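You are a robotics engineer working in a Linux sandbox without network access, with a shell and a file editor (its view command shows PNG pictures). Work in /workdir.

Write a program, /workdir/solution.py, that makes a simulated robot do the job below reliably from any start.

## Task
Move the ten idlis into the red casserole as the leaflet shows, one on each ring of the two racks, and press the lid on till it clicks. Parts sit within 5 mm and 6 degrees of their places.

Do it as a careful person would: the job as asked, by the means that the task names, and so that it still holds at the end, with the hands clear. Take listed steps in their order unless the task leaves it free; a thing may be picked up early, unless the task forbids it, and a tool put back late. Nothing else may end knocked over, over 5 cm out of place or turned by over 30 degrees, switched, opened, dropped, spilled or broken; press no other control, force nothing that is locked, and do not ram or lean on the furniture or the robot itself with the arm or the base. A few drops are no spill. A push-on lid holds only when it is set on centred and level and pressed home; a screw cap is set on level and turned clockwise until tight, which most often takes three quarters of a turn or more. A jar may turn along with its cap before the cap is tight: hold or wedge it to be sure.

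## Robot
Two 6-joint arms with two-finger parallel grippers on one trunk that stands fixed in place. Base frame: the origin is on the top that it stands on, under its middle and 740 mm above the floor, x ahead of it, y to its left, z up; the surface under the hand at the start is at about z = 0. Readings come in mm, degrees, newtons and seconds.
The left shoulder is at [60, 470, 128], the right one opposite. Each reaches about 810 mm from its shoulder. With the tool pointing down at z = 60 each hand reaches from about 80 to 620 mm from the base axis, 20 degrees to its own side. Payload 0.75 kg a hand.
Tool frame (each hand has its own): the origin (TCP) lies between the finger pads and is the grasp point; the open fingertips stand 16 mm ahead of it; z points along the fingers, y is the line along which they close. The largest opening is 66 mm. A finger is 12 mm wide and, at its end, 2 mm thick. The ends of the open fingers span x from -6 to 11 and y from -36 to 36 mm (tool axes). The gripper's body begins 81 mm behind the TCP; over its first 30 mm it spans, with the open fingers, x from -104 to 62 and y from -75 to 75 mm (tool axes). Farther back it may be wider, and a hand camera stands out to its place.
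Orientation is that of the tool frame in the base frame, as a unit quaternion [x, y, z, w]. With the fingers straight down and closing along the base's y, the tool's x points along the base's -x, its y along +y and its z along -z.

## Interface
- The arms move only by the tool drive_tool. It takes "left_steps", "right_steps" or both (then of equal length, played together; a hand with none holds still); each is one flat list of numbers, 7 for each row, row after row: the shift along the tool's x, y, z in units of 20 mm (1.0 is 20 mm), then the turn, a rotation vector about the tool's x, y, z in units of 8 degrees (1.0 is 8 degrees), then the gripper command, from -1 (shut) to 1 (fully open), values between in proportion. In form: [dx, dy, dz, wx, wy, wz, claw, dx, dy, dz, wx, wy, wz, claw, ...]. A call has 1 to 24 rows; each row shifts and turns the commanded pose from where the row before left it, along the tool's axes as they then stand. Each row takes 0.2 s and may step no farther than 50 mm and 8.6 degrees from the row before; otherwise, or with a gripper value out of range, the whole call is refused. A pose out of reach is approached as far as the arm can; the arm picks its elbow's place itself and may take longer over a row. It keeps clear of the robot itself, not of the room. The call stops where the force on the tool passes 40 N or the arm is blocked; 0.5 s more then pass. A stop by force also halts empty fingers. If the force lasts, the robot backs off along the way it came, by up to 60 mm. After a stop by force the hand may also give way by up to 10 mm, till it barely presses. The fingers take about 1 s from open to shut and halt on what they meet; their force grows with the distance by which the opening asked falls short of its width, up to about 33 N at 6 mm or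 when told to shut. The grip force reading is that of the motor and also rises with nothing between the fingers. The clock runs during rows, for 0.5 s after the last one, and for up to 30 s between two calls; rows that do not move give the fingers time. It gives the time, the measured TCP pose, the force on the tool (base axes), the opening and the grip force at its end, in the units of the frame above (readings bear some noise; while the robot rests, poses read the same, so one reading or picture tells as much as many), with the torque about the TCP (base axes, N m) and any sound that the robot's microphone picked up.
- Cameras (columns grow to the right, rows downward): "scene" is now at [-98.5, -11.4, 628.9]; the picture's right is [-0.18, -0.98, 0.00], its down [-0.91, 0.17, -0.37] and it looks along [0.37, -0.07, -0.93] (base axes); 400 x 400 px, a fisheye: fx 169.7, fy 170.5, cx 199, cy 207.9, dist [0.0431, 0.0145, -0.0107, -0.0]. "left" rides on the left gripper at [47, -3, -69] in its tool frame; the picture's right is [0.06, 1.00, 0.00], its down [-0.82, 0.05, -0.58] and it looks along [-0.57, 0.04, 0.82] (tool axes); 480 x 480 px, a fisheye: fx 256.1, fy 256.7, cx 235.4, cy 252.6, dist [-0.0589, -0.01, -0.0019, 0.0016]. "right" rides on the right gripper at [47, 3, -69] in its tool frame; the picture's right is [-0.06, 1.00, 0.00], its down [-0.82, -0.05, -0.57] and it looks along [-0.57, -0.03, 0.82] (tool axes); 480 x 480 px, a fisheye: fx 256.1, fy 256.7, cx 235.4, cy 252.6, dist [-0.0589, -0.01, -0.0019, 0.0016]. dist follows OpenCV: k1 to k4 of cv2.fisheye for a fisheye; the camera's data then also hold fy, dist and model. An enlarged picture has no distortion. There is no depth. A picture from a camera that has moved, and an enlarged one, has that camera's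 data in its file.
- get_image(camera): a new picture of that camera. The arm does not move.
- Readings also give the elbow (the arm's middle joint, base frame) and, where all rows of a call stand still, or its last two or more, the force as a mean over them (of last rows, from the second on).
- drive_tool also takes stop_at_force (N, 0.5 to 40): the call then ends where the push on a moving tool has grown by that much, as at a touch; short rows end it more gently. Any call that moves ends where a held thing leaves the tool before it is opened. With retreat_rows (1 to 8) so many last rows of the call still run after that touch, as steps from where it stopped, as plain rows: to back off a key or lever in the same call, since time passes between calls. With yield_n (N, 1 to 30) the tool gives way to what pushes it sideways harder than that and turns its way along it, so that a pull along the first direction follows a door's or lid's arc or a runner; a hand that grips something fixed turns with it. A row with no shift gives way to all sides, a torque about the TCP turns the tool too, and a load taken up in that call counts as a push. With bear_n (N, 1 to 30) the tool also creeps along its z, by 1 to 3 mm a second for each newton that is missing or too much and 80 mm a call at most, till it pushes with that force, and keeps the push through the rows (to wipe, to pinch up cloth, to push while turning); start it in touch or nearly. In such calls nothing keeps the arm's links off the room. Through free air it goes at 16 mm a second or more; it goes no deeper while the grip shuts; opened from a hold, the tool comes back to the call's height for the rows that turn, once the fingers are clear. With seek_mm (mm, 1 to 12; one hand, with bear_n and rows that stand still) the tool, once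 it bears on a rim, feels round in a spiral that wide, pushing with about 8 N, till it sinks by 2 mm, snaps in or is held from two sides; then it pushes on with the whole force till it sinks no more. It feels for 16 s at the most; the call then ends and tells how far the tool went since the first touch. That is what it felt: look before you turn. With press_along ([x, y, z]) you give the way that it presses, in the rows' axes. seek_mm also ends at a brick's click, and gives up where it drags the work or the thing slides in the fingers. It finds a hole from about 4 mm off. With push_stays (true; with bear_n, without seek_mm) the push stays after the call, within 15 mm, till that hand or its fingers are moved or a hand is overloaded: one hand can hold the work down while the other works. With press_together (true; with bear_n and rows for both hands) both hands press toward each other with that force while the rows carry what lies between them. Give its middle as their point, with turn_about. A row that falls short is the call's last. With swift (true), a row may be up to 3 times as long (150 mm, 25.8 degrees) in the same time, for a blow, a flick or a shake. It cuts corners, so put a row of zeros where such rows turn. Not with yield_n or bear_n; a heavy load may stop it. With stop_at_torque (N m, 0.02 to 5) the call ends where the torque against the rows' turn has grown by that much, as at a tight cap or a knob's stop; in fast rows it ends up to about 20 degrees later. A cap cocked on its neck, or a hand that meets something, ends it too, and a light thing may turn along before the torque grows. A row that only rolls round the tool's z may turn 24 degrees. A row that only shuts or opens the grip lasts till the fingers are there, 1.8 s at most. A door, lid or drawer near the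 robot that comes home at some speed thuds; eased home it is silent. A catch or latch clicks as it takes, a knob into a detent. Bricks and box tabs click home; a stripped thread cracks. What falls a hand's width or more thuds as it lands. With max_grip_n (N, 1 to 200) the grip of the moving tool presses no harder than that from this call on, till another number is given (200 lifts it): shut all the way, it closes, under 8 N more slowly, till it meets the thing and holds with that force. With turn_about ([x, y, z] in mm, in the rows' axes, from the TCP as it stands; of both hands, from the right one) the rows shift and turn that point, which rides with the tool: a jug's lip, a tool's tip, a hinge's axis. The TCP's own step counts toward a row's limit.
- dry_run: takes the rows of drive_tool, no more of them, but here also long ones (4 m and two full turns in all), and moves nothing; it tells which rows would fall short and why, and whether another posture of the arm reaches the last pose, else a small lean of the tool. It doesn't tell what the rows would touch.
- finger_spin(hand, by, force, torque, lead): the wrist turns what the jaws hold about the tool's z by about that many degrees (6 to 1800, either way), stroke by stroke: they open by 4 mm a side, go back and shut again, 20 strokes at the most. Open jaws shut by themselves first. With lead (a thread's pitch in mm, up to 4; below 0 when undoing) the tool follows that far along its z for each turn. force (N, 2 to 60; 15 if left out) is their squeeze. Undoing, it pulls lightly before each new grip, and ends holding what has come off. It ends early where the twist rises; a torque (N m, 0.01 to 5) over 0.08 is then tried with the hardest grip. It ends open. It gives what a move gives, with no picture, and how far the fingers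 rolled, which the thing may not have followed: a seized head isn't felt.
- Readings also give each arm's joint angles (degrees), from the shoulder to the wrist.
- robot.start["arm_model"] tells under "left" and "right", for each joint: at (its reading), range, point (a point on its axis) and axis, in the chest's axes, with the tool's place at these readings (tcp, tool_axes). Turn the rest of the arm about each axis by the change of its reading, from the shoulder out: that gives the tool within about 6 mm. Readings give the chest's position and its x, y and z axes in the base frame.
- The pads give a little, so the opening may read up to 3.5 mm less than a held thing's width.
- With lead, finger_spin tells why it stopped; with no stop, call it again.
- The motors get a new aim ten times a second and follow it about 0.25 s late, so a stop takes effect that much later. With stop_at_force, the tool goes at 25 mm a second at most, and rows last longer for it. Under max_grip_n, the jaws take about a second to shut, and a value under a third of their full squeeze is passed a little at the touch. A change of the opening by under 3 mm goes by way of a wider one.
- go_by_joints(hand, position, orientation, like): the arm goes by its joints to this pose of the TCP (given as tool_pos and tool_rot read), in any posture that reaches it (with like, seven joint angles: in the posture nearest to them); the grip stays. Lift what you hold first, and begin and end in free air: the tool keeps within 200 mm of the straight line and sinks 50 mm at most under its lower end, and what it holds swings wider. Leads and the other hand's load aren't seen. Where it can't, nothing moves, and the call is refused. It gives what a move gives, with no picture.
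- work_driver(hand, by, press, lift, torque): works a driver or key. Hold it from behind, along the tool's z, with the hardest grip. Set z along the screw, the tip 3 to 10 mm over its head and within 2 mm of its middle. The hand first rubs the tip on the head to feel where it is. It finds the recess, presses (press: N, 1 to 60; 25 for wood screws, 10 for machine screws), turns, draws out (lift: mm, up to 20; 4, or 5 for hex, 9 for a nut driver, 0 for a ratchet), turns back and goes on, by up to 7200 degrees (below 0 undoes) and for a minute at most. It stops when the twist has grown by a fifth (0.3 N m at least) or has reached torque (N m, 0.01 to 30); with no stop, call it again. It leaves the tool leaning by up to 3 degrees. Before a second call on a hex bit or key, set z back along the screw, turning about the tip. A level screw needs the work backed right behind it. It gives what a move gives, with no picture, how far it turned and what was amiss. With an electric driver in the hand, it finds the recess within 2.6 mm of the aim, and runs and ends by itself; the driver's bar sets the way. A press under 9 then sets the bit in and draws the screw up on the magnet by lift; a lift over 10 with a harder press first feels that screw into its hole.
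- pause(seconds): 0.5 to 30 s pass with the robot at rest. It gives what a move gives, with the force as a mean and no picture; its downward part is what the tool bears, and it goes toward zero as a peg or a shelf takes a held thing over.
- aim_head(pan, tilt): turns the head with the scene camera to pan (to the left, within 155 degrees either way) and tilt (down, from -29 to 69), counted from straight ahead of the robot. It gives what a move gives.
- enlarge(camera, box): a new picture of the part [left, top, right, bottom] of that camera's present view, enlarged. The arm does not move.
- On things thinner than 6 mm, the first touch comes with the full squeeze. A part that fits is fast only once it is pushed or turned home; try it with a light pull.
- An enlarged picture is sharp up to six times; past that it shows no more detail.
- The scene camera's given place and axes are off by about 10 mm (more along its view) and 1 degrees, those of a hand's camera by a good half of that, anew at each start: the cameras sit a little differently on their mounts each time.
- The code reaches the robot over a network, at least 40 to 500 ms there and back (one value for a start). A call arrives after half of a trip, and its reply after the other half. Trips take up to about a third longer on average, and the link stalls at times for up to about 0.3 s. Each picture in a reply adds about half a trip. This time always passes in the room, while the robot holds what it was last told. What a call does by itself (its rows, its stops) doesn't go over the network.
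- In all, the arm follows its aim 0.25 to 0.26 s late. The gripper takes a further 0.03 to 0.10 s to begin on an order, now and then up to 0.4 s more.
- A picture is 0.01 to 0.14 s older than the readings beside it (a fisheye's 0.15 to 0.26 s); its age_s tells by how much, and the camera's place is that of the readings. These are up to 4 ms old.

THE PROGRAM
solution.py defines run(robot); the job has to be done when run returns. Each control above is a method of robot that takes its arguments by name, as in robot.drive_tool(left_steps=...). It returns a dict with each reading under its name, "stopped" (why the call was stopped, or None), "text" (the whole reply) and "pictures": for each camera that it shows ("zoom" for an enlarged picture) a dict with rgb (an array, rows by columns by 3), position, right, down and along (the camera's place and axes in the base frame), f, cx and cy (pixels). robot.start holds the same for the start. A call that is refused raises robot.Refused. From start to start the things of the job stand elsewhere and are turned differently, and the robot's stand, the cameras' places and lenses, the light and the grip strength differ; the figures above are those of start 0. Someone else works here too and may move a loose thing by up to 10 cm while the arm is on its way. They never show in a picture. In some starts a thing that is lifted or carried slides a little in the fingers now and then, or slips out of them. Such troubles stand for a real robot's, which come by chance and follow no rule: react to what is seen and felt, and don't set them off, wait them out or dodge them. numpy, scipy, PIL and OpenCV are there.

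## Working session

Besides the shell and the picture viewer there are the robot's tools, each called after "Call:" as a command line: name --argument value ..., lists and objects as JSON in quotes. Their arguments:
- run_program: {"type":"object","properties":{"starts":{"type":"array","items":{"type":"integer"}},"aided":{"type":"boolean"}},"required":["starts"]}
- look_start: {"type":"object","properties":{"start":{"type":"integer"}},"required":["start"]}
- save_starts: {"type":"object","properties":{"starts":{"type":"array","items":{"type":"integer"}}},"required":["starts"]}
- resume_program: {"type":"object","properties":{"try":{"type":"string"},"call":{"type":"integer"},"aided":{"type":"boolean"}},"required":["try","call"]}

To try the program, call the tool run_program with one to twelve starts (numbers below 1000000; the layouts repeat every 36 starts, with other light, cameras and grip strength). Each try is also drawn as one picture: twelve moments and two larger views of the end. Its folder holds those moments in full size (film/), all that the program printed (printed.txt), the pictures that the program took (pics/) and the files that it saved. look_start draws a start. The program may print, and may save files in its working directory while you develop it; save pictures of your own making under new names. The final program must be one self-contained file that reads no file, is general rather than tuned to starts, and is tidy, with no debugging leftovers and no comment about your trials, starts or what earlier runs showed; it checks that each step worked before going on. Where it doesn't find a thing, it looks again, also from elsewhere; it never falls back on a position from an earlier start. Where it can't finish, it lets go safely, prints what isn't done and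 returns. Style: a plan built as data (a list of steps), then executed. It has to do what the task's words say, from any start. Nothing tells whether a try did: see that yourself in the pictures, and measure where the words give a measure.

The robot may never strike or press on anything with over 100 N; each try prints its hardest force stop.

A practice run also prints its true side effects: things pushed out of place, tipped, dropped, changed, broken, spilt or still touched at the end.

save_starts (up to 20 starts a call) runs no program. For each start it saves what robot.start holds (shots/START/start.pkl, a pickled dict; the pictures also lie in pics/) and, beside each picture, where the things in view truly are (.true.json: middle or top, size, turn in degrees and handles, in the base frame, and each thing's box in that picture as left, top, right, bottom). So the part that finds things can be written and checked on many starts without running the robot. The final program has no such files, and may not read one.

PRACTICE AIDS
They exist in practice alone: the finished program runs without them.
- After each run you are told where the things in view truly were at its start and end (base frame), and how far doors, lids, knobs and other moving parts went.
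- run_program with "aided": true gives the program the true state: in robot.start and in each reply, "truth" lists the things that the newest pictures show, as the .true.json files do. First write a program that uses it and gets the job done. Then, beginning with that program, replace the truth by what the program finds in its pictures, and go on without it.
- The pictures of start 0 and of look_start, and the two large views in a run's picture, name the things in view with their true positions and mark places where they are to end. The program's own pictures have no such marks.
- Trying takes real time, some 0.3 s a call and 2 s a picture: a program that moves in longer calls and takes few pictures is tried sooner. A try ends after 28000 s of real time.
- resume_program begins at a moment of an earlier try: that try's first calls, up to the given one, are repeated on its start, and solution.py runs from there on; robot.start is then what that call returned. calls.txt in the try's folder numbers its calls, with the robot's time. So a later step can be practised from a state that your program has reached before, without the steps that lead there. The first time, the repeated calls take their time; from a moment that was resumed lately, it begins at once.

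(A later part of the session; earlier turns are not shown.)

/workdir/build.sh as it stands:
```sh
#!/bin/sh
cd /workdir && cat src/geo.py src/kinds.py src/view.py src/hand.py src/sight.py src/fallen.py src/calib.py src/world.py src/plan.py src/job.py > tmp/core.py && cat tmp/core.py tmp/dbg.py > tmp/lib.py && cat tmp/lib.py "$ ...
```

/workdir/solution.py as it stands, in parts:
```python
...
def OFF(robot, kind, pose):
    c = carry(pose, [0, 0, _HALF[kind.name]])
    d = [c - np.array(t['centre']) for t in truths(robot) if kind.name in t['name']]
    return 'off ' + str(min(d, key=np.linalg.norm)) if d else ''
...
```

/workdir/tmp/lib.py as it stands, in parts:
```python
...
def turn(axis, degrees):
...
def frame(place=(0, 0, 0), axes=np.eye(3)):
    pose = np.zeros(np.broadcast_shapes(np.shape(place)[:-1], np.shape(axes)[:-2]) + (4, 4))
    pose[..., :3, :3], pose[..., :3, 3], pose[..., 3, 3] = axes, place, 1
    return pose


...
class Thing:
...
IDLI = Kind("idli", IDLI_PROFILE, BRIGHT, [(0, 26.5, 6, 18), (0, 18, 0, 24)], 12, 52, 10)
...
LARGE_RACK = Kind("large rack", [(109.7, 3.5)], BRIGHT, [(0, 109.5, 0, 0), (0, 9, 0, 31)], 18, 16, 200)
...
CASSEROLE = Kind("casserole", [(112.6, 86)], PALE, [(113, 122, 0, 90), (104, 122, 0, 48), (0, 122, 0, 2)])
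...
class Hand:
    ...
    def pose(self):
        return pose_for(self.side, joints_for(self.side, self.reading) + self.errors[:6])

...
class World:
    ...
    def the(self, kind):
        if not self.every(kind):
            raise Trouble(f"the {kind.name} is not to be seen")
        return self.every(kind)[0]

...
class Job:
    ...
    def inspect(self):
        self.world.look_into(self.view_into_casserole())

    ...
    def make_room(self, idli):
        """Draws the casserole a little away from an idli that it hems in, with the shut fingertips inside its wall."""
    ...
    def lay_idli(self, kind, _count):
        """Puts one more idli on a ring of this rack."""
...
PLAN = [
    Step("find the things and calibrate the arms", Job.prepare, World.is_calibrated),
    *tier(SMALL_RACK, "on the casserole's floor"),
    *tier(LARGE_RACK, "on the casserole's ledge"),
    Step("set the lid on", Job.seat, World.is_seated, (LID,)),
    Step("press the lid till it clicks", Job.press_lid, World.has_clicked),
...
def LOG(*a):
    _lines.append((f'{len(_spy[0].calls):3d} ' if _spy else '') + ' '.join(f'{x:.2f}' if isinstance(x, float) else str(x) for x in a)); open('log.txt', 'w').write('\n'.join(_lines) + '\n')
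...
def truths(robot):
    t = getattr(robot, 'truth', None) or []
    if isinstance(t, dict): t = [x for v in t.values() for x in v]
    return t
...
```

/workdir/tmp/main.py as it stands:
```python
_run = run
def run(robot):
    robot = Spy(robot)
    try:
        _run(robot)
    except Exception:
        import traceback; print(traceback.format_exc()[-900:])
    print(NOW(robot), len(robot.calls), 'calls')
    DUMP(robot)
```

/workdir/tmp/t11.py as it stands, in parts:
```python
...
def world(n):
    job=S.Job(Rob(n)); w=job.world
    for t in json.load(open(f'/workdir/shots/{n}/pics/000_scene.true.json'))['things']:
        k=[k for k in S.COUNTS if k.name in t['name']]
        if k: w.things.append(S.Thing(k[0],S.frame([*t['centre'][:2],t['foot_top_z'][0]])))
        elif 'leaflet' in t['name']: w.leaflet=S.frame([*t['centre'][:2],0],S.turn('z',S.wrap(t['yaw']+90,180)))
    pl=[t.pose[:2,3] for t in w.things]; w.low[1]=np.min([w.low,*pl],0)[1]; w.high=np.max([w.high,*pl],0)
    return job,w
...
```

```bash
cd /workdir && rm -f runs/03[567]_*/calls.pkl; cp -r src old/src_037; cat tmp/main.py > tmp/m14.py; cat >> tmp/m14.py <<'EOF'
# development only: slides the loaded casserole once
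_rng = np.random.default_rng(); _when = int(_rng.integers(3, 11)); _done = []
def _lay(self, kind, count):
    if not _done and count + 5 * (kind is LARGE_RACK) >= _when:
        _done.append(1); pot = self.world.the(CASSEROLE)
        sign = 1 if pot.pose[0, 3] > 330 else -1
        ghost = Thing(IDLI, frame(sign * 160 * turn('z', _rng.uniform(-35, 35))[:, 0]) @ pot.pose)
        def true(): return [t['centre'] for t in truths(self.robot) if 'casserole' in t['name']]
        self.inspect(); before = true(); LOG('INJECT', _when, before)
        self.make_room(ghost); LOG('INJECTED', true()); print('slid at', _when, before, true())
        return
    Job.lay_idli(self, kind, count)
PLAN[:] = [step._replace(action=_lay) if step.action is Job.lay_idli else step for step in PLAN]
EOF
./build.sh tmp/m14.py; python -c "import solution"
```

```text
(no output)
```

Call:
run_program --starts '[113,110,47,63,120,121,122,123,124,125,126,127]' --aided true

```text
start 113: the program ran to its end; ended at 876 s after 494 calls; force stops 0; side effects: none; picture: runs/038_start113/film.png
truly, at the start (base frame, mm): red casserole middle [366.0, -154.0, 45.0], turned -92.0 degrees; small rack middle [335.0, -405.0, 16.0], turned -89.0 degrees; small idli middle [291.0, 265.0, 12.0], turned -42.0 degrees; small idli middle [334.0, 163.0, 17.0], turned -23.0 degrees; small idli middle [266.0, 141.0, 17.0], turned 44.0 degrees; small idli middle [134.0, 68.0, 12.0], turned 59.0 degrees; small idli middle [334.0, 47.0, 17.0], turned 178.0 degrees; large rack middle [593.0, -534.0, 16.0], turned 74.0 degrees; small idli middle [463.0, 20.0, 12.0], turned -172.0 degrees; small idli middle [660.0, 145.0, 12.0], turned -158.0 degrees; small idli middle [375.0, 361.0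, 12.0], turned -178.0 degrees; small idli middle [697.0, 240.0, 12.0], turned 33.0 degrees; small idli middle [501.0, 107.0, 12.0], turned 83.0 degrees; red lid middle [261.0, -676.0, 27.0], turned -76.0 degrees; muslin-lined steamer plate middle [315.0, 105.0, 17.0], turned -90.0 degrees; muslin-lined steamer plate middle [505.0, 235.0, 17.0], turned -90.0 degrees
truly, at the end (base frame, mm): red casserole middle [330.0, -172.0, 45.0], turned -91.0 degrees; small idli middle [277.0, -137.0, 63.0], turned -118.0 degrees; large rack middle [329.0, -173.0, 62.0], turned 126.0 degrees; small idli middle [278.0, -212.0, 63.0], turned -164.0 degrees; small idli middle [349.0, -235.0, 63.0], turned 124.0 degrees; red lid middle [330.0, -172.0, 109.0], turned 20.0 degrees; muslin-lined steamer plate middle [505.0, 235.0, 17.0], turned -90.0 degrees; muslin-lined steamer plate middle [315.0, 104.0, 17.0], turned -90.0 degrees
slid at 4 [[366.0, -154.0, 45.0]] [[330.0, -172.0, 45.0]]
t=876 494 calls

start 110: the program ran to its end; ended at 1004 s after 623 calls; force stops 0; side effects: none; picture: runs/038_start110/film.png
truly, at the start (base frame, mm): red casserole middle [350.0, -150.0, 45.0], turned -90.0 degrees; small rack middle [260.0, -413.0, 16.0], turned 165.0 degrees; small idli middle [103.0, -18.0, 12.0], turned -95.0 degrees; small idli middle [157.0, 245.0, 12.0], turned -57.0 degrees; small idli middle [266.0, 141.0, 17.0], turned 44.0 degrees; small idli middle [189.0, 31.0, 12.0], turned 129.0 degrees; small idli middle [465.0, 29.0, 12.0], turned 151.0 degrees; large rack middle [575.0, -594.0, 16.0], turned -132.0 degrees; small idli middle [669.0, 286.0, 12.0], turned -153.0 degrees; small idli middle [445.0, 387.0, 12.0], turned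 74.0 degrees; small idli middle [245.0, 250.0, 12.0], turned 87.0 degrees; small idli middle [653.0, 194.0, 12.0], turned -1.0 degrees; small idli middle [524.0, 177.0, 17.0], turned 153.0 degrees; red lid middle [239.0, -695.0, 27.0], turned -3.0 degrees; muslin-lined steamer plate middle [315.0, 105.0, 17.0], turned -90.0 degrees; leaflet middle [630.0, -122.0, 133.0], turned -94.0 degrees
truly, at the end (base frame, mm): red casserole middle [323.0, -152.0, 45.0], turned -90.0 degrees; large rack middle [324.0, -154.0, 62.0], turned -90.0 degrees; small idli middle [344.0, -215.0, 63.0], turned -99.0 degrees; small idli middle [273.0, -117.0, 63.0], turned 99.0 degrees; red lid middle [323.0, -152.0, 109.0], turned 100.0 degrees; muslin-lined steamer plate middle [505.0, 235.0, 17.0], turned -90.0 degrees; muslin-lined steamer plate middle [315.0, 105.0, 17.0], turned -90.0 degrees
While trying to lay idli 5 of 5 on the small rack: the left arm was held up (stopped in row 4 (left hand): the held thing left the tool; the commanded pose is now the measured one)
While trying to lay idli 1 of 5 on the large rack: the left arm was held up (stopped in row 8 (left hand): the held thing left the tool; the commanded pose is now the measured one)
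slid at 8 [[350.0, -150.0, 45.0]] [[323.0, -152.0, 45.0]]
t=1004 623 calls

start 47: the program ran to its end; ended at 867 s after 528 calls; force stops 0; side effects: none; picture: runs/038_start47/film.png
truly, at the start (base frame, mm): red casserole middle [350.0, -150.0, 45.0], turned -90.0 degrees; small rack middle [238.0, -397.0, 16.0], turned -91.0 degrees; small idli middle [154.0, -122.0, 12.0], turned 88.0 degrees; small idli middle [241.0, 271.0, 12.0], turned -85.0 degrees; small idli middle [137.0, 174.0, 12.0], turned -53.0 degrees; small idli middle [476.0, 81.0, 12.0], turned -159.0 degrees; small idli middle [525.0, -234.0, 12.0], turned 62.0 degrees; large rack middle [633.0, -516.0, 16.0], turned -4.0 degrees; small idli middle [343.0, 289.0, 12.0], turned -161.0 degrees; small idli middle [618.0, 381.0, 12.0], turned 152.0 degrees; small idli middle [402.0, 400.0, 12.0], turned -112.0 degrees; small idli middle [642.0, 203.0, 12.0], turned -103.0 degrees; small idli middle [527.0, -27.0, 12.0], turned 88.0 degrees; red lid middle [312.0, -665.0, 27.0], turned -96.0 degrees; muslin-lined steamer plate middle [315.0, 105.0, 17.0], turned -90.0 degrees; muslin-lined steamer plate middle [505.0, 235.0, 17.0], turned -90.0 degrees
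truly, at the end (base frame, mm): red casserole middle [340.0, -128.0, 45.0], turned -89.0 degrees; large rack middle [342.0, -126.0, 62.0], turned 54.0 degrees; small idli middle [362.0, -188.0, 63.0], turned 20.0 degrees; small idli middle [292.0, -163.0, 63.0], turned 43.0 degrees; small idli middle [290.0, -90.0, 63.0], turned 51.0 degrees; red lid middle [340.0, -128.0, 109.0], turned -6.0 degrees; muslin-lined steamer plate middle [505.0, 235.0, 17.0], turned -90.0 degrees; muslin-lined steamer plate middle [315.0, 105.0, 17.0], turned -90.0 degrees
While trying to find the things and calibrate the arms: the casserole has been moved
slid at 6 [[372.0, -115.0, 45.0]] [[340.0, -128.0, 45.0]]
t=867 528 calls

start 63: the program ran to its end; ended at 978 s after 550 calls; force stops 0; side effects: none; picture: runs/038_start63/film.png
truly, at the start (base frame, mm): red casserole middle [350.0, -150.0, 45.0], turned -90.0 degrees; small rack middle [330.0, -400.0, 16.0], turned -91.0 degrees; small idli middle [494.0, 39.0, 12.0], turned -154.0 degrees; small idli middle [334.0, 162.0, 17.0], turned -23.0 degrees; small idli middle [111.0, 146.0, 12.0], turned 132.0 degrees; small idli middle [165.0, -137.0, 12.0], turned 66.0 degrees; small idli middle [521.0, -98.0, 12.0], turned -91.0 degrees; large rack middle [602.0, -543.0, 16.0], turned -58.0 degrees; small idli middle [652.0, 294.0, 12.0], turned -1.0 degrees; small idli middle [293.0, 404.0, 12.0], turned -36.0 degrees; small idli middle [707.0, 161.0, 12.0], turned -126.0 degrees; small idli middle [201.0, 258.0, 12.0], turned 37.0 degrees; small idli middle [589.0, 377.0, 12.0], turned -93.0 degrees; red lid middle [248.0, -672.0, 27.0], turned -81.0 degrees; muslin-lined steamer plate middle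 [315.0, 105.0, 17.0], turned -90.0 degrees; leaflet middle [672.0, -141.0, 133.0], turned -89.0 degrees
truly, at the end (base frame, mm): red casserole middle [324.0, -142.0, 45.0], turned -89.0 degrees; large rack middle [323.0, -144.0, 62.0], turned -18.0 degrees; small idli middle [271.0, -181.0, 63.0], turned -19.0 degrees; small idli middle [270.0, -106.0, 63.0], turned -132.0 degrees; small idli middle [342.0, -204.0, 63.0], turned 128.0 degrees; red lid middle [324.0, -142.0, 109.0], turned 15.0 degrees; muslin-lined steamer plate middle [505.0, 235.0, 17.0], turned -90.0 degrees; muslin-lined steamer plate middle [315.0, 105.0, 17.0], turned -90.0 degrees
While trying to lay idli 1 of 5 on the small rack: the right arm was held up (stopped in row 7 (right hand): the held thing left the tool; the commanded pose is now the measured one)
slid at 4 [[350.0, -150.0, 45.0]] [[324.0, -142.0, 45.0]]
While trying to lay idli 4 of 5 on the small rack: the left arm was held up (stopped in row 4 (left hand): the held thing left the tool; the commanded pose is now the measured one)
While trying to lay idli 4 of 5 on the small rack: the left arm was held up (stopped in row 1 (left hand): the held thing left the tool; the commanded pose is now the measured one)
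While trying to set the large rack on the casserole's ledge: the large rack has slipped out of the right hand
While trying to set the large rack on the casserole's ledge: the right arm was held up (stopped in row 1 (right hand): the held thing left the tool; the commanded pose is now the measured one)
t=978 550 calls

start 120: the program ran to its end; ended at 916 s after 510 calls; force stops 0; side effects: none; picture: runs/038_start120/film.png
truly, at the start (base frame, mm): red casserole middle [396.0, -145.0, 45.0], turned 3.0 degrees; small rack middle [280.0, -406.0, 16.0], turned -92.0 degrees; small idli middle [323.0, 311.0, 12.0], turned 136.0 degrees; small idli middle [109.0, 95.0, 12.0], turned 34.0 degrees; small idli middle [263.0, 73.0, 18.0], turned 125.0 degrees; small idli middle [473.0, 37.0, 12.0], turned 7.0 degrees; small idli middle [215.0, -191.0, 12.0], turned -120.0 degrees; large rack middle [614.0, -548.0, 16.0], turned 155.0 degrees; small idli middle [701.0, 134.0, 12.0], turned -46.0 degrees; small idli middle [633.0, 392.0, 12.0], turned -83.0 degrees; small idli middle [456.0, 270.0, 17.0], turned 19.0 degrees; small idli middle [456.0, 199.0, 17.0], turned 86.0 degrees; small idli middle [393.0, 419.0, 12.0], turned 91.0 degrees; red lid middle [227.0, -666.0, 27.0], turned -92.0 degrees; muslin-lined steamer plate middle [315.0, 105.0, 17.0], turned -90.0 degrees; muslin-lined steamer plate middle [505.0, 235.0, 17.0], turned -90.0 degrees
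truly, at the end (base frame, mm): red casserole middle [360.0, -161.0, 45.0], turned 3.0 degrees; small idli middle [309.0, -126.0, 63.0], turned 64.0 degrees; large rack middle [360.0, -163.0, 62.0], turned -162.0 degrees; small idli middle [422.0, -163.0, 63.0], turned 32.0 degrees; small idli middle [308.0, -201.0, 63.0], turned 91.0 degrees; red lid middle [360.0, -161.0, 109.0], turned 4.0 degrees; muslin-lined steamer plate middle [506.0, 235.0, 17.0], turned -90.0 degrees; muslin-lined steamer plate middle [315.0, 105.0, 17.0], turned -90.0 degrees
While trying to lay idli 2 of 5 on the small rack: the idli is not where it was
slid at 4 [[396.0, -145.0, 45.0]] [[360.0, -161.0, 45.0]]
t=916 510 calls

start 121: the program ran to its end; ended at 907 s after 539 calls; force stops 0; side effects: none; picture: runs/038_start121/film.png
truly, at the start (base frame, mm): red casserole middle [350.0, -50.0, 45.0], turned -90.0 degrees; small rack middle [172.0, -291.0, 16.0], turned 2.0 degrees; small idli middle [376.0, 205.0, 17.0], turned -90.0 degrees; small idli middle [454.0, 166.0, 12.0], turned -103.0 degrees; small idli middle [182.0, 367.0, 12.0], turned 163.0 degrees; small idli middle [97.0, 298.0, 12.0], turned 17.0 degrees; small idli middle [135.0, 61.0, 12.0], turned -99.0 degrees; large rack middle [634.0, -413.0, 16.0], turned 84.0 degrees; small idli middle [493.0, 526.0, 12.0], turned -11.0 degrees; small idli middle [607.0, 223.0, 12.0], turned -3.0 degrees; small idli middle [456.0, 370.0, 17.0], turned 19.0 degrees; small idli middle [456.0, 299.0, 17.0], turned 86.0 degrees; small idli middle [712.0, 244.0, 12.0], turned -10.0 degrees; red lid middle [323.0, -578.0, 27.0], turned -89.0 degrees; muslin-lined steamer plate middle [315.0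, 205.0, 17.0], turned -90.0 degrees; muslin-lined steamer plate middle [505.0, 335.0, 17.0], turned -90.0 degrees
truly, at the end (base frame, mm): red casserole middle [326.0, -61.0, 45.0], turned -89.0 degrees; large rack middle [327.0, -60.0, 62.0], turned 126.0 degrees; small idli middle [391.0, -59.0, 63.0], turned 92.0 degrees; small idli middle [277.0, -97.0, 63.0], turned 14.0 degrees; small idli middle [276.0, -22.0, 63.0], turned -75.0 degrees; red lid middle [326.0, -61.0, 109.0], turned -11.0 degrees; muslin-lined steamer plate middle [505.0, 335.0, 17.0], turned -90.0 degrees; muslin-lined steamer plate middle [315.0, 205.0, 17.0], turned -90.0 degrees
slid at 9 [[350.0, -50.0, 45.0]] [[326.0, -61.0, 45.0]]
t=907 539 calls

start 122: the program ran to its end; ended at 1197 s after 623 calls; force stops 0; side effects: none; picture: runs/038_start122/film.png
truly, at the start (base frame, mm): red casserole middle [350.0, -150.0, 45.0], turned -90.0 degrees; small rack middle [292.0, -399.0, 16.0], turned -88.0 degrees; small idli middle [100.0, 120.0, 12.0], turned 172.0 degrees; small idli middle [156.0, 21.0, 12.0], turned -19.0 degrees; small idli middle [244.0, 274.0, 12.0], turned 1.0 degrees; small idli middle [424.0, 27.0, 12.0], turned -161.0 degrees; small idli middle [170.0, -214.0, 12.0], turned 153.0 degrees; large rack middle [647.0, -577.0, 16.0], turned 98.0 degrees; small idli middle [660.0, 113.0, 12.0], turned 88.0 degrees; small idli middle [296.0, 374.0, 12.0], turned 73.0 degrees; small idli middle [518.0, 65.0, 12.0], turned 39.0 degrees; small idli middle [686.0, 284.0, 12.0], turned -30.0 degrees; small idli middle [567.0, 372.0, 12.0], turned 122.0 degrees; red lid middle [286.0, -693.0, 27.0], turned -143.0 degrees; muslin-lined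 steamer plate middle [315.0, 105.0, 17.0], turned -90.0 degrees; leaflet middle [603.0, -212.0, 133.0], turned -92.0 degrees
truly, at the end (base frame, mm): red casserole middle [330.0, -144.0, 45.0], turned -92.0 degrees; small idli middle [395.0, -146.0, 63.0], turned -4.0 degrees; large rack middle [331.0, -145.0, 62.0], turned 125.0 degrees; small idli middle [280.0, -180.0, 63.0], turned 118.0 degrees; small idli middle [280.0, -105.0, 63.0], turned -19.0 degrees; small idli middle [350.0, -206.0, 63.0], turned 70.0 degrees; red lid middle [330.0, -144.0, 109.0], turned -52.0 degrees; muslin-lined steamer plate middle [505.0, 235.0, 17.0], turned -90.0 degrees; leaflet middle [603.0, -212.0, 133.0], turned -92.0 degrees; muslin-lined steamer plate middle [315.0, 105.0, 17.0], turned -90.0 degrees
While trying to lay idli 1 of 5 on the small rack: the idli is not where it was
While trying to lay idli 4 of 5 on the small rack: the right hand has no room to take the idli
While trying to lay idli 2 of 5 on the large rack: the right arm was held up (stopped in row 1 (right hand): the held thing left the tool; the commanded pose is now the measured one)
While trying to lay idli 2 of 5 on the large rack: the right arm was held up (stopped in row 4 (right hand): the held thing left the tool; the commanded pose is now the measured one)
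slid at 9 [[350.0, -150.0, 45.0]] [[330.0, -143.0, 45.0]]
While trying to lay idli 4 of 5 on the large rack: the right arm was held up (stopped in row 8 (right hand): the held thing left the tool; the commanded pose is now the measured one)
t=1197 623 calls

start 123: the program ran to its end; ended at 903 s after 505 calls; force stops 0; side effects: none; picture: runs/038_start123/film.png
truly, at the start (base frame, mm): red casserole middle [366.0, -139.0, 45.0], turned 3.0 degrees; small rack middle [329.0, -391.0, 16.0], turned -91.0 degrees; small idli middle [376.0, 105.0, 17.0], turned -90.0 degrees; small idli middle [126.0, 135.0, 12.0], turned -61.0 degrees; small idli middle [266.0, 141.0, 17.0], turned 44.0 degrees; small idli middle [143.0, -35.0, 12.0], turned -168.0 degrees; small idli middle [334.0, 47.0, 17.0], turned 178.0 degrees; large rack middle [605.0, -525.0, 16.0], turned 53.0 degrees; small idli middle [661.0, 146.0, 12.0], turned 25.0 degrees; small idli middle [489.0, 67.0, 12.0], turned -87.0 degrees; small idli middle [546.0, 384.0, 12.0], turned 127.0 degrees; small idli middle [343.0, 298.0, 12.0], turned 163.0 degrees; small idli middle [664.0, 267.0, 12.0], turned -13.0 degrees; red lid middle [260.0, -679.0, 27.0], turned -19.0 degrees; muslin-lined steamer plate middle [315.0, 105.0, 17.0], turned -90.0 degrees; muslin-lined steamer plate middle [505.0, 235.0, 17.0], turned -90.0 degrees
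truly, at the end (base frame, mm): red casserole middle [342.0, -139.0, 45.0], turned 3.0 degrees; large rack middle [344.0, -138.0, 62.0], turned 126.0 degrees; small idli middle [292.0, -102.0, 63.0], turned -160.0 degrees; small idli middle [293.0, -176.0, 63.0], turned -178.0 degrees; small idli middle [405.0, -140.0, 63.0], turned -61.0 degrees; red lid middle [342.0, -139.0, 110.0], turned 77.0 degrees; muslin-lined steamer plate middle [505.0, 235.0, 17.0], turned -90.0 degrees; muslin-lined steamer plate middle [315.0, 104.0, 17.0], turned -90.0 degrees
slid at 8 [[366.0, -139.0, 45.0]] [[342.0, -139.0, 45.0]]
t=903 505 calls

start 124: the program ran to its end; ended at 878 s after 479 calls; force stops 0; side effects: none; picture: runs/038_start124/film.png
truly, at the start (base frame, mm): red casserole middle [336.0, -153.0, 45.0], turned -91.0 degrees; small rack middle [337.0, -418.0, 16.0], turned -93.0 degrees; small idli middle [376.0, 105.0, 17.0], turned -90.0 degrees; small idli middle [295.0, 256.0, 12.0], turned 153.0 degrees; small idli middle [92.0, 74.0, 12.0], turned 47.0 degrees; small idli middle [136.0, -14.0, 12.0], turned -70.0 degrees; small idli middle [334.0, 47.0, 17.0], turned 178.0 degrees; large rack middle [571.0, -546.0, 16.0], turned 90.0 degrees; small idli middle [666.0, 145.0, 12.0], turned -132.0 degrees; small idli middle [514.0, -41.0, 12.0], turned -77.0 degrees; small idli middle [382.0, 393.0, 12.0], turned -121.0 degrees; small idli middle [456.0, 199.0, 17.0], turned 86.0 degrees; small idli middle [677.0, 245.0, 12.0], turned -62.0 degrees; red lid middle [276.0, -683.0, 27.0], turned -81.0 degrees; muslin-lined steamer plate middle [315.0, 105.0, 17.0], turned -90.0 degrees; muslin-lined steamer plate middle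 [505.0, 235.0, 17.0], turned -90.0 degrees
truly, at the end (base frame, mm): red casserole middle [312.0, -147.0, 45.0], turned -92.0 degrees; large rack middle [312.0, -149.0, 62.0], turned 125.0 degrees; small idli middle [261.0, -186.0, 63.0], turned -94.0 degrees; small idli middle [261.0, -111.0, 63.0], turned -24.0 degrees; small idli middle [331.0, -210.0, 63.0], turned -177.0 degrees; red lid middle [312.0, -147.0, 109.0], turned 15.0 degrees; muslin-lined steamer plate middle [506.0, 236.0, 17.0], turned -90.0 degrees; muslin-lined steamer plate middle [315.0, 105.0, 17.0], turned -90.0 degrees
slid at 10 [[336.0, -153.0, 45.0]] [[312.0, -147.0, 45.0]]
t=878 479 calls

start 125: the program ran to its end; ended at 905 s after 554 calls; force stops 0; side effects: none; picture: runs/038_start125/film.png
truly, at the start (base frame, mm): red casserole middle [350.0, -50.0, 45.0], turned -90.0 degrees; small rack middle [139.0, -299.0, 16.0], turned -172.0 degrees; small idli middle [186.0, 57.0, 12.0], turned 91.0 degrees; small idli middle [289.0, 395.0, 12.0], turned 82.0 degrees; small idli middle [195.0, 317.0, 12.0], turned -18.0 degrees; small idli middle [144.0, -131.0, 12.0], turned 76.0 degrees; small idli middle [86.0, 106.0, 12.0], turned 4.0 degrees; large rack middle [426.0, -307.0, 16.0], turned -94.0 degrees; small idli middle [394.0, 490.0, 12.0], turned 2.0 degrees; small idli middle [693.0, 444.0, 12.0], turned -91.0 degrees; small idli middle [715.0, 240.0, 12.0], turned 21.0 degrees; small idli middle [468.0, 156.0, 12.0], turned 21.0 degrees; small idli middle [524.0, 277.0, 17.0], turned 153.0 degrees; red lid middle [433.0, -606.0, 27.0], turned 149.0 degrees; muslin-lined steamer plate middle [315.0, 205.0, 17.0], turned -90.0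 degrees; muslin-lined steamer plate middle [505.0, 335.0, 17.0], turned -90.0 degrees
truly, at the end (base frame, mm): red casserole middle [334.0, -52.0, 45.0], turned -88.0 degrees; small idli middle [282.0, -20.0, 63.0], turned -11.0 degrees; large rack middle [335.0, -53.0, 62.0], turned -86.0 degrees; small idli middle [398.0, -49.0, 63.0], turned -165.0 degrees; small idli middle [286.0, -95.0, 63.0], turned 161.0 degrees; red lid middle [334.0, -52.0, 109.0], turned -133.0 degrees; muslin-lined steamer plate middle [505.0, 335.0, 17.0], turned -90.0 degrees; muslin-lined steamer plate middle [315.0, 205.0, 17.0], turned -90.0 degrees
slid at 8 [[350.0, -50.0, 45.0]] [[334.0, -52.0, 45.0]]
t=905 554 calls

start 126: the program ran to its end; ended at 831 s after 521 calls; force stops 0; side effects: none; picture: runs/038_start126/film.png
truly, at the start (base frame, mm): red casserole middle [362.0, -159.0, 45.0], turned -93.0 degrees; small rack middle [289.0, -427.0, 16.0], turned -89.0 degrees; small idli middle [376.0, 105.0, 17.0], turned -90.0 degrees; small idli middle [456.0, 38.0, 12.0], turned 4.0 degrees; small idli middle [128.0, -85.0, 12.0], turned 156.0 degrees; small idli middle [109.0, 139.0, 12.0], turned -94.0 degrees; small idli middle [220.0, 251.0, 12.0], turned -10.0 degrees; large rack middle [596.0, -517.0, 16.0], turned -90.0 degrees; small idli middle [681.0, 124.0, 12.0], turned -75.0 degrees; small idli middle [545.0, 374.0, 12.0], turned -76.0 degrees; small idli middle [456.0, 270.0, 17.0], turned 19.0 degrees; small idli middle [279.0, 354.0, 12.0], turned -47.0 degrees; small idli middle [691.0, 235.0, 12.0], turned -147.0 degrees; red lid middle [232.0, -684.0, 27.0], turned 87.0 degrees; muslin-lined steamer plate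 middle [315.0, 105.0, 17.0], turned -90.0 degrees; muslin-lined steamer plate middle [505.0, 235.0, 17.0], turned -90.0 degrees
truly, at the end (base frame, mm): red casserole middle [336.0, -157.0, 45.0], turned -93.0 degrees; large rack middle [337.0, -157.0, 62.0], turned -19.0 degrees; small idli middle [286.0, -194.0, 63.0], turned 36.0 degrees; small idli middle [285.0, -119.0, 63.0], turned -142.0 degrees; small idli middle [356.0, -216.0, 63.0], turned 103.0 degrees; red lid middle [336.0, -157.0, 109.0], turned -172.0 degrees; muslin-lined steamer plate middle [505.0, 235.0, 17.0], turned -90.0 degrees; muslin-lined steamer plate middle [315.0, 105.0, 17.0], turned -90.0 degrees
While trying to lay idli 4 of 5 on the small rack: the idli is not where it was
While trying to lay idli 1 of 5 on the large rack: the left hand does not get down to its place
slid at 9 [[362.0, -159.0, 45.0]] [[336.0, -157.0, 45.0]]
t=831 521 calls

start 127: the program ran to its end; ended at 985 s after 559 calls; force stops 0; side effects: none; picture: runs/038_start127/film.png
truly, at the start (base frame, mm): red casserole middle [346.0, -59.0, 45.0], turned -91.0 degrees; small rack middle [83.0, -252.0, 16.0], turned -168.0 degrees; small idli middle [501.0, 190.0, 12.0], turned -10.0 degrees; small idli middle [334.0, 262.0, 17.0], turned -23.0 degrees; small idli middle [154.0, 291.0, 12.0], turned -5.0 degrees; small idli middle [152.0, 164.0, 12.0], turned 175.0 degrees; small idli middle [334.0, 147.0, 17.0], turned 178.0 degrees; large rack middle [592.0, -421.0, 16.0], turned -92.0 degrees; small idli middle [517.0, 111.0, 12.0], turned -101.0 degrees; small idli middle [671.0, 235.0, 12.0], turned 20.0 degrees; small idli middle [545.0, 449.0, 14.0], turned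 0.0 degrees; small idli middle [273.0, 352.0, 12.0], turned 124.0 degrees; small idli middle [631.0, 384.0, 12.0], turned 110.0 degrees; red lid middle [272.0, -577.0, 27.0], turned -97.0 degrees; muslin-lined steamer plate middle [315.0, 205.0, 17.0], turned -90.0 degrees; muslin-lined steamer plate middle [505.0, 335.0, 17.0], turned -90.0 degrees
truly, at the end (base frame, mm): red casserole middle [326.0, -57.0, 45.0], turned -90.0 degrees; small idli middle [276.0, -98.0, 63.0], turned 23.0 degrees; large rack middle [326.0, -60.0, 62.0], turned -18.0 degrees; small idli middle [275.0, -24.0, 63.0], turned 40.0 degrees; small idli middle [389.0, -61.0, 63.0], turned -142.0 degrees; red lid middle [326.0, -57.0, 109.0], turned -13.0 degrees; muslin-lined steamer plate middle [505.0, 335.0, 17.0], turned -90.0 degrees; muslin-lined steamer plate middle [315.0, 205.0, 17.0], turned -90.0 degrees
slid at 9 [[346.0, -59.0, 45.0]] [[326.0, -57.0, 45.0]]
t=985 559 calls
```

```bash
cd /workdir; cp old/final_a.py solution.py; timeout 500 python tmp/ev.py 038 2>&1 | tail -12; cat tmp/ev.py; grep -n "TROUBLE the left hand does not get down" -B14 -A6 runs/038_start126/log.txt | cut -c1-160; grep -n "INJECT" -A12 runs/038_start125/log.txt | cut -c1-150 | head -16
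```

```text
038_start110 [0.  0.  0.5 1.2 2. ] 2.2 [0.  0.5 1.  1.2 1.4] 2.2 lid [ 0.  0. 64.] snap troubles 2
038_start113 [0.3 0.7 1.3 1.5 2.6] 0.0 [0.  0.5 1.5 2.  2.2] 1.4 lid [ 0.  0. 64.] snap troubles 0
038_start120 [0.5 1.  1.  1.4 1.7] 1.4 [0.  0.5 1.  1.  1.4] 2.0 lid [ 0.  0. 64.] snap troubles 1
038_start121 [0.5 1.  1.  1.  1.2] 1.4 [0.5 1.  1.  1.4 1.7] 1.4 lid [ 0.  0. 64.] snap troubles 0
038_start122 [0.8 2.2 2.6 3.  3. ] 2.0 [1.  1.  1.3 2.2 3.5] 1.4 lid [ 0.  0. 64.] snap troubles 5
038_start123 [1.  1.3 1.6 2.4 2.9] 0.0 [1.  1.2 1.5 2.7 2.8] 2.2 lid [ 0.  0. 65.] snap troubles 0
038_start124 [1.1 1.1 1.6 2.2 3.2] 1.0 [0.7 0.7 1.  1.  1.1] 2.0 lid [ 0.  0. 64.] snap troubles 0
038_start125 [0.3 0.5 0.9 1.2 1.4] 2.2 [0.4 0.6 1.7 1.7 3.1] 1.4 lid [ 0.  0. 64.] snap troubles 0
038_start126 [0.8 1.4 1.7 1.9 2.9] 1.0 [0.7 0.9 1.1 1.4 1.7] 1.0 lid [ 0.  0. 64.] snap troubles 2
038_start127 [1.3 1.5 2.1 2.2 3.3] 2.8 [0.5 0.5 1.  1.  1.4] 3.0 lid [ 0.  0. 64.] snap troubles 0
038_start47 [1.  1.  1.4 2.5 3.1] 1.4 [1.  1.2 1.5 2.2 3.2] 2.8 lid [ 0.  0. 64.] snap troubles 1
038_start63 [1.  1.2 1.2 2.2 2.2] 2.2 [0.5 1.  1.4 2.3 2.4] 2.2 lid [ 0.  0. 64.] snap troubles 5
import sys,pickle,glob,numpy as np,re
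np.set_printoptions(precision=1,suppress=True,linewidth=200)
for run in sys.argv[1:]:
  for f in sorted(glob.glob(f'/workdir/runs/{run}*/calls.pkl')):
    s,c=pickle.load(open(f,'rb')); best={}; lid=None
    for n,k,r in c:
        T=r.get('truth') or []
        if isinstance(T,dict): T=[x for v in T.values() for x in v]
        get=lambda w:[t for t in T if w in t['name']]
        for w in('small rack','large rack'):
            for t in get(w):
                p=np.array(t['centre']); a=np.radians(t['yaw']+90+72*np.arange(5)); R=p[:2]+63*np.c_[np.cos(a),np.sin(a)]
                for i in get('idli'):
                    q=np.array(i['centre']); d=np.linalg.norm(R-q[:2],axis=1)
                    if d.min()<30 and abs(q[2]-p[2]-1)<14 and r.get('right_grip_width',66)>60: best.setdefault(w,{})[int(d.argmin())]=d.min()
                if get('casserole') and np.linalg.norm(p[:2]-get('casserole')[0]['centre'][:2])<30: best[w+'o']=np.linalg.norm(p[:2]-get('casserole')[0]['centre'][:2])
        if get('lid') and get('casserole'): lid=np.array(get('lid')[0]['centre'])-get('casserole')[0]['centre']
    log=open(f.replace('calls.pkl','log.txt')).read()
    print(f.split('/')[-2],*[f"{np.array(sorted(best.get(w,{}).values()))} {best.get(w+'o',-1):.1f}" for w in('small rack','large rack')],'lid',lid,'snap' if 'snap' in log else 'NO SNAP','troubles',log.count('TROUBLE'))
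222-261 SEATED large rack [ 0.4  0.5  1.1  0.   0.2 71.8] True
223-261 STEP lay idli 1 of 5 on the large rack t=402
224-264    saw idli 1.00 0.96 [270.7 353.8  -1.1] off [-8.6  0.1 -0.3]
225-265    settle left 46.48 [0.7 0.2 1.2]
226-266    follow idli 1.00 0.97 [ 0.9 -0.3 -0.1 -0.4 -0.1 -0. ]
227-267    settle left 27.48 [ 0.4  0.9 -1.5]
228-268    final left 20.48 [ 0.7 -1.4  1.2]
229-269 grasp idli left 50.40 15.11
230-271    follow idli 0.71 1.00 [ 0.2 -0.9  0.1 -0.3  0.5 -0. ]
231-271 hold 50.40 [4.1 0.4 7.8] off [-6.7 -0.5  0.2] 
232-273    glance 1.00 0.51
233-275    settle left 33.13 [-1.8  0.3 -0.1]
234-276    final left 23.13 [-2.  -2.2  7.2]
235-277    opened [ 0.5  1.2 -7.4]
236:278 TROUBLE the left hand does not get down to its place
237-284 survey {'small rack': 1, 'idli': 10, 'large rack': 1, 'casserole': 1, 'lid': 1, 'steamer plate': 2} 5 0
238-286    saw casserole 0.83 1.00 [ 357.9 -157.5   -0.6] off [-4.1  1.6 -0.1]
239-286    ring 150 [0, 1, 2, 3, 4] [-0.3 -0.5 -1.3 -0.  -0.1 -0.1] off [-3.9  1.4 -0.8]
240-286    found []
241-286 tier large rack [0, 1, 2, 3, 4] 0 []
242-286 STEP lay idli 1 of 5 on the large rack t=441
283:321 INJECT 8 [[350.0, -50.0, 45.0]]
284-324    glance 0.71 0.39
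285-325    settle right 92.27 [0.6 0.4 1.3]
286-326    slid [-1. -0.  0.] [-27.   -6.8   8.4] 0.00
287-334 survey {'small rack': 1, 'idli': 9, 'large rack': 1, 'casserole': 1, 'lid': 1, 'steamer plate': 2} 2 0
288-336    saw casserole 0.88 0.70 [334.2 -62.5   1.8] off [  0.5 -10.4   0.5]
289-336    ring 90 [0, 1, 4] [ 3.3  0.2 -0.1  0.5  0.6  1.9] off [ 1.8 -9.1 -0.5]
290-336    found [0.1 1.8]
291-336 tier large rack [0, 1, 4] 2 [0.3 1.2]
292:336 INJECTED [[334.0, -52.0, 45.0]]
293-336 STEP lay idli 3 of 5 on the large rack t=541
294-339    saw idli 1.00 0.94 [408.6 482.6   1.3] off [15.  -7.4  0.3]
295-340    settle left 47.09 [ 0.3 -0.4  0.8]
296-341    follow idli 1.00 0.90 [-1.5 -0.4  0.4 -0.1 -0.7 -0. ]
297-342    settle left 28.09 [-0.2 -1.3  0.9]
298-343    final left 21.09 [-0.2 -1.3  0.4]
```

```bash
cd /workdir && rm -f runs/038_*/calls.pkl; python tmp/final.py && python -c "import solution" && sed -n '/^# -* the work/,/    # ---- setting down/p' solution.py | sed -n '1,62p;120,400p' | grep -v '^$' | head -190; sed -n '/    def next_idli/,/    def fish_out/p;/    def lay_idli/,/    def press_lid/p' solution.py
```

```text
undefined set()
long lines []
1916 lines
# ---------------------------------------------------------------- the work
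PAD = np.array([4.0, 0.0, 8.0])  # where a thing's grasp point lies in the tool frame
YAWS = np.arange(-170.0, 171.0, 10.0)
class Approach(NamedTuple):
    """How a hand may come at a thing: its leans (the best first), the height it looks from and the room it needs."""
    pitches: tuple
    hover: float = 60.0
    least_gap: float = 1.5
BY_KNOB = Approach((10, 5, 17, 24, 30))
BY_KNOB_CRAMPED = Approach((10, *range(-35, 46, 5)), least_gap=-2.0)
STEEP = Approach((15, 20, 10))  # leaves an idli in the fingers as the casserole needs it
LEANING = Approach((15, 24, 6, 32, 39, 45))
CRAMPED = Approach((15, *range(-15, 56, 5)), 42.0, -2.0)
# The hands and approaches for fetching an idli: first the handy ones, then the cramped ones.
WAYS = [[("right", STEEP), ("left", LEANING), ("right", LEANING)], [("left", CRAMPED), ("right", CRAMPED)]]
# For each kind: the height above its place at which it arrives, then the (height, tolerance) of each halt below that.
DESCENTS = {IDLI: (100, [(27, 1.5), (6, 1.0)]),
            SMALL_RACK: (125, [(86, 2.0), (48, 1.0), (28, 1.2), (8, 1.2)]),
            LARGE_RACK: (90, [(50, 1.0), (28, 1.2), (8, 1.2)]),
            LID: (65, [(15, 1.0)])}
class Setback(NamedTuple):
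    """Where and how taking hold has failed."""
    place: np.ndarray
    tool: np.ndarray
    way: tuple = ()
def tool_at(point, axes, point_in_tool):
    return frame(point - axes @ point_in_tool, axes)
class Job:
    def __init__(self, robot):
        self.robot, self.world = robot, World(robot)
        self.left, self.right = self.world.hands
        self.setbacks = []
        self.dropped = None  # a rack or the lid, as it was when it slipped out of the fingers
    # ---- getting about
    def park(self, hand):
        if apart(hand.pose, hand.rest) > 40 or hand.pose[2, 3] < hand.rest[2, 3] - 40:
            hand.move(*route(self.world, hand, hand.rest))
        if not hand.in_step:
            hand.start_afresh(hand.rest)
    def travel(self, hand, target):
        """Goes to a pose with the other hand out of the way, and makes sure of the casserole before coming down."""
        self.park(self.left if hand is self.right else self.right)
        waypoints = route(self.world, hand, target)
        hand.move(*waypoints)
        near = any(apart(target, pot.pose) < 320 for pot in self.world.every(CASSEROLE))
        if near and (hand.held or target[2, 3] < 150) and self.world.casserole_moved():
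    def inspect(self):
        self.world.look_into(self.view_into_casserole())
    def search(self):
        """Looks over the table from one place after another, and yields before and after each look."""
        world = self.world
        yield
        world.survey(self.overview())
        yield
        for hand in world.hands:
            aside = self.vantage(hand, frame([260, 0.3 * SHOULDER[hand.side][1], 0]), 230)
            if aside is not None:
                self.travel(hand, aside)
                world.survey(world.head.look())
                yield
        grid = [frame([x, y, 0]) for y in np.linspace(world.high[1], world.low[1], 7)
                for x in np.linspace(world.low[0], world.high[0], 3)]
        beside = [(place, [hand]) for hand in (self.right, self.left) for place in world.round_casserole(170)]
        for place, hands in beside + [(place, None) for place in grid]:
            view = self.view_of(place, 190, hands=hands)
            for kind, total in COUNTS.items():
                if view and (kind is IDLI or len(world.every(kind)) < total):
                    world.take_in(view, kind, place, 180)
            yield
    def find(self, kind):
        for _ in self.search():
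            if self.world.every(kind):
                break
        return self.world.the(kind)
    # ---- taking hold
    def setbacks_at(self, thing):
        return [setback for setback in self.setbacks if apart(thing.pose, setback.place) < 25]
    def reluctance(self, thing, axes):
        """A cost for those turns of the tool at which taking a thing has failed."""
        return sum(2 * np.exp(-np.square(axes - setback.tool[:3, :3]).sum(axis=(-1, -2)))
                   for setback in self.setbacks_at(thing))
    def choose_grasp(self, hand, thing, approach, like=None):
        """The best tool pose for taking a thing, or None."""
        yaw, pitch, lift = np.meshgrid(YAWS, approach.pitches, (0, 2.5, 5) if thing.kind is IDLI else (0,))
        axes = tool_axes(bearing(hand.side, thing.pose[:3, 3]) + yaw, pitch)
        if tilt_of(thing.pose) > (14 if thing.kind is IDLI else 4):
            axes = thing.pose[:3, :3] @ turn("z", -heading_of(thing.pose)) @ axes
        poses = tool_at(carry(thing.pose, thing.kind.grasp_point) + lift[..., None] * [0, 0, 1], axes, PAD)
        costs = abs(yaw) / 200 + abs(pitch - approach.pitches[0]) / 20 + lift / 4
        costs = costs + 5 * abs(axes[..., 2, 1]) + self.reluctance(thing, axes)
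        if like is not None:
            costs = costs + 1.5 * (abs(axes - like[:3, :3]).max(axis=(-1, -2)) > 0.06)
        return best_pose(self.world, hand, poses, costs, np.linspace(0, approach.hover, 4), thing, approach.least_gap)
    def reach_for(self, hand, thing, approach):
        """Brings the open hand just above a thing, following it if it is moved, and gives the pose for the grasp."""
        grasp = self.choose_grasp(hand, thing, approach)
        for _ in range(4):
            if grasp is None:
                self.world.things.remove(thing)  # to be sought anew
                raise Trouble(f"the {hand.side} hand has no room to take the {thing.name}")
            self.travel(hand, raised(grasp, approach.hover))
            self.world.locate(hand.look(), thing)
            aimed, grasp = grasp, self.choose_grasp(hand, thing, approach, like=grasp)
            if grasp is not None and (abs(change_between(aimed, grasp)) < [12, 12, 12, 4, 4, 4]).all():
                hand.settle(raised(grasp, 26), 2.5)
                view = hand.look()
                pose = follow(view, thing.kind, thing.pose, SEATED * [1, 1, 0.5, 1, 1, 1])
                if pose is not None and apart(pose, thing.pose) < 4:
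                    shift = frame((slid(view, thing.kind, pose, thing.pose[2, 3]) - thing.pose)[:3, 3])
                    thing.pose = shift @ thing.pose
                    return shift @ grasp
        raise Trouble(f"the {thing.name} does not stay where it is seen")
    def close_on(self, hand, thing):
        hand.set_opening(0, max_grip_n=thing.kind.grip_force)
        if not hand.grips(thing.kind):
            hand.set_opening(FULL_OPENING)
            raise Trouble(f"the {hand.side} hand does not get hold of the {thing.name}")
        hand.held, hand.hold = thing, np.linalg.inv(hand.pose) @ thing.pose
    def pick(self, hand, thing, approach):
        world = self.world
        try:
            hand.lower(self.reach_for(hand, thing, approach), [(7, 1.5)])
            self.close_on(hand, thing)
        except Trouble:
            self.setbacks.append(Setback(thing.pose, hand.pose, (hand.side, approach)))
            raise
        world.most_idlis = max(world.most_idlis, len(world.every(IDLI)))
        world.things.remove(thing)
        hand.move(*lift_off(world, hand), step=12)
        self.check_hold(hand)
    def check_hold(self, hand):
        """Measures how the thing lies in the fingers; gives the view that it used."""
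        view, kind = hand.look(), hand.held.kind
        if not hand.grips(kind):
            raise Trouble(f"the {kind.name} has slipped out of the {hand.side} hand")
        slack = np.array([5, 5, 5, 5, 5, 5] if kind in RACKS else [5, 5, 5, 1, 1, 1])
        before = view.tool @ hand.hold
        pose = follow(view, kind, before, slack)
        if pose is not None:
            rise = (pose - before)[2, 3]
            if kind is IDLI and abs(rise) < 3.5:  # this much may be due to the idli's own size
                pose = slid(view, kind, pose, before[2, 3] + 0.45 * rise)
            hand.hold = np.linalg.inv(view.tool) @ pose
        return view
    def make_room(self, idli):
        """Draws the casserole a little away from an idli that it hems in, with the shut fingertips inside its wall."""
        world, hand, pot = self.world, self.right, self.world.the(CASSEROLE)
        self.setbacks.append(Setback(idli.pose, hand.pose))
        way = way_from(world, pot, idli, 40)
        tips = pot.pose[:3, 3] + 98 * way + [0, 0, 76]
        yaw, pitch = np.meshgrid(YAWS, (0, 7, 14, 21))
        axes = tool_axes(bearing(hand.side, tips) + yaw, pitch)
        costs = abs(yaw) / 200 + pitch / 20 + 2 * (1 - abs(axes[..., 1] @ way))
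        hook = best_pose(world, hand, tool_at(tips, axes, FINGERTIPS[:3, 3]), costs, (0, 25, 50), opening=0)
        if hook is None:
            raise Trouble("the casserole's wall is out of reach")
        hand.set_opening(0)
        self.travel(hand, raised(hook, 50))
        hand.settle(hook, 2.0)
        hand.move(frame(54 * way) @ hook, step=5, learn=False, stop_at_force=GUARD_FORCE)
        world.relocate(pot, frame(way * max((hand.pose - hook)[:3, 3] @ way - 7, 0)) @ pot.pose)
        eased = frame(-8 * way) @ hand.pose
        hand.move(eased, raised(eased, 50), step=12)
        self.recover()
    # ---- setting down
    def next_idli(self, rack):
        """The idli to be fetched next, with the hand and the approach for it (none if the casserole hems it in)."""
        world = self.world
        for _ in self.search():
            strays = [idli for idli in world.load_of(rack) if world.off_ring(idli, rack) >= ON_RING]
            idlis = sorted(strays or world.outside(IDLI),
                           key=lambda idli: (len(self.setbacks_at(idli)), apart(idli.pose, frame([150, -50, 0]))))
            for failures, ways in itertools.product(range(3), WAYS):
                for idli, (side, approach) in itertools.product(idlis, ways):
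                    hand, failed = getattr(self, side), [setback.way for setback in self.setbacks_at(idli)]
                    due = failed.count((side, approach)) == failures
                    if due and self.choose_grasp(hand, idli, approach) is not None:
                        return idli, hand, approach
            for idli in world.outside(IDLI):
                if not strays and apart(idli.pose, rack.pose) < 190 and len(self.setbacks_at(idli)) < 8:
                    return idli, None, None
        raise Trouble("no idli is to be seen within reach")

    def fish_out(self, rack):
    def lay_idli(self, kind, _count):
        """Puts one more idli on a ring of this rack."""
        world, hand, rack = self.world, self.right, self.world.the(kind)
        awkward = any(self.setbacks_at(idli) or self.choose_grasp(hand, idli, STEEP) is None
                      for idli in world.astray(rack))
        if (awkward or len(world.every(IDLI)) < world.most_idlis) and self.fish_out(rack):
            return
        idli, bringer, approach = self.next_idli(rack)
        if bringer is None:
            return self.make_room(idli)
        if approach is not STEEP:
            self.pick(bringer, idli, approach)
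            self.set_aside(bringer)
        self.pick(hand, idli, STEEP)
        rings = self.empty_rings(rack)
        order = sorted(rings, key=lambda number: apart(rings[number], hand.pose))
        order = [number for number in order if self.choose_release(hand, rings[number], DESCENTS[IDLI][0]) is not None]
        if not order:
            raise Trouble(f"no ring of the {rack.name} is free and within reach")
        if order[0] not in world.follow_rack(self.carry_to(hand, rings[order[0]]), rack):
            raise Trouble(f"the ring of the {rack.name} is not to be seen where it was")
        self.put_in(hand, frame(carry(rack.pose, RINGS[order[0]])))
        world.locate(hand.look(), idli)

    def press_lid(self):
```

```bash
cd /workdir && cp solution.py old/final_b.py && md5sum solution.py && grep -c "LOG\|OFF(" solution.py; ls runs | sed 's/.*start//' | sort -un | awk '$1>=108' | tr '\n' ' '
```

```text
983e86d807097091506e677e98f80733  solution.py
0
108 109 110 111 112 113 114 115 116 117 118 119 120 121 122 123 124 125 126 127 
```

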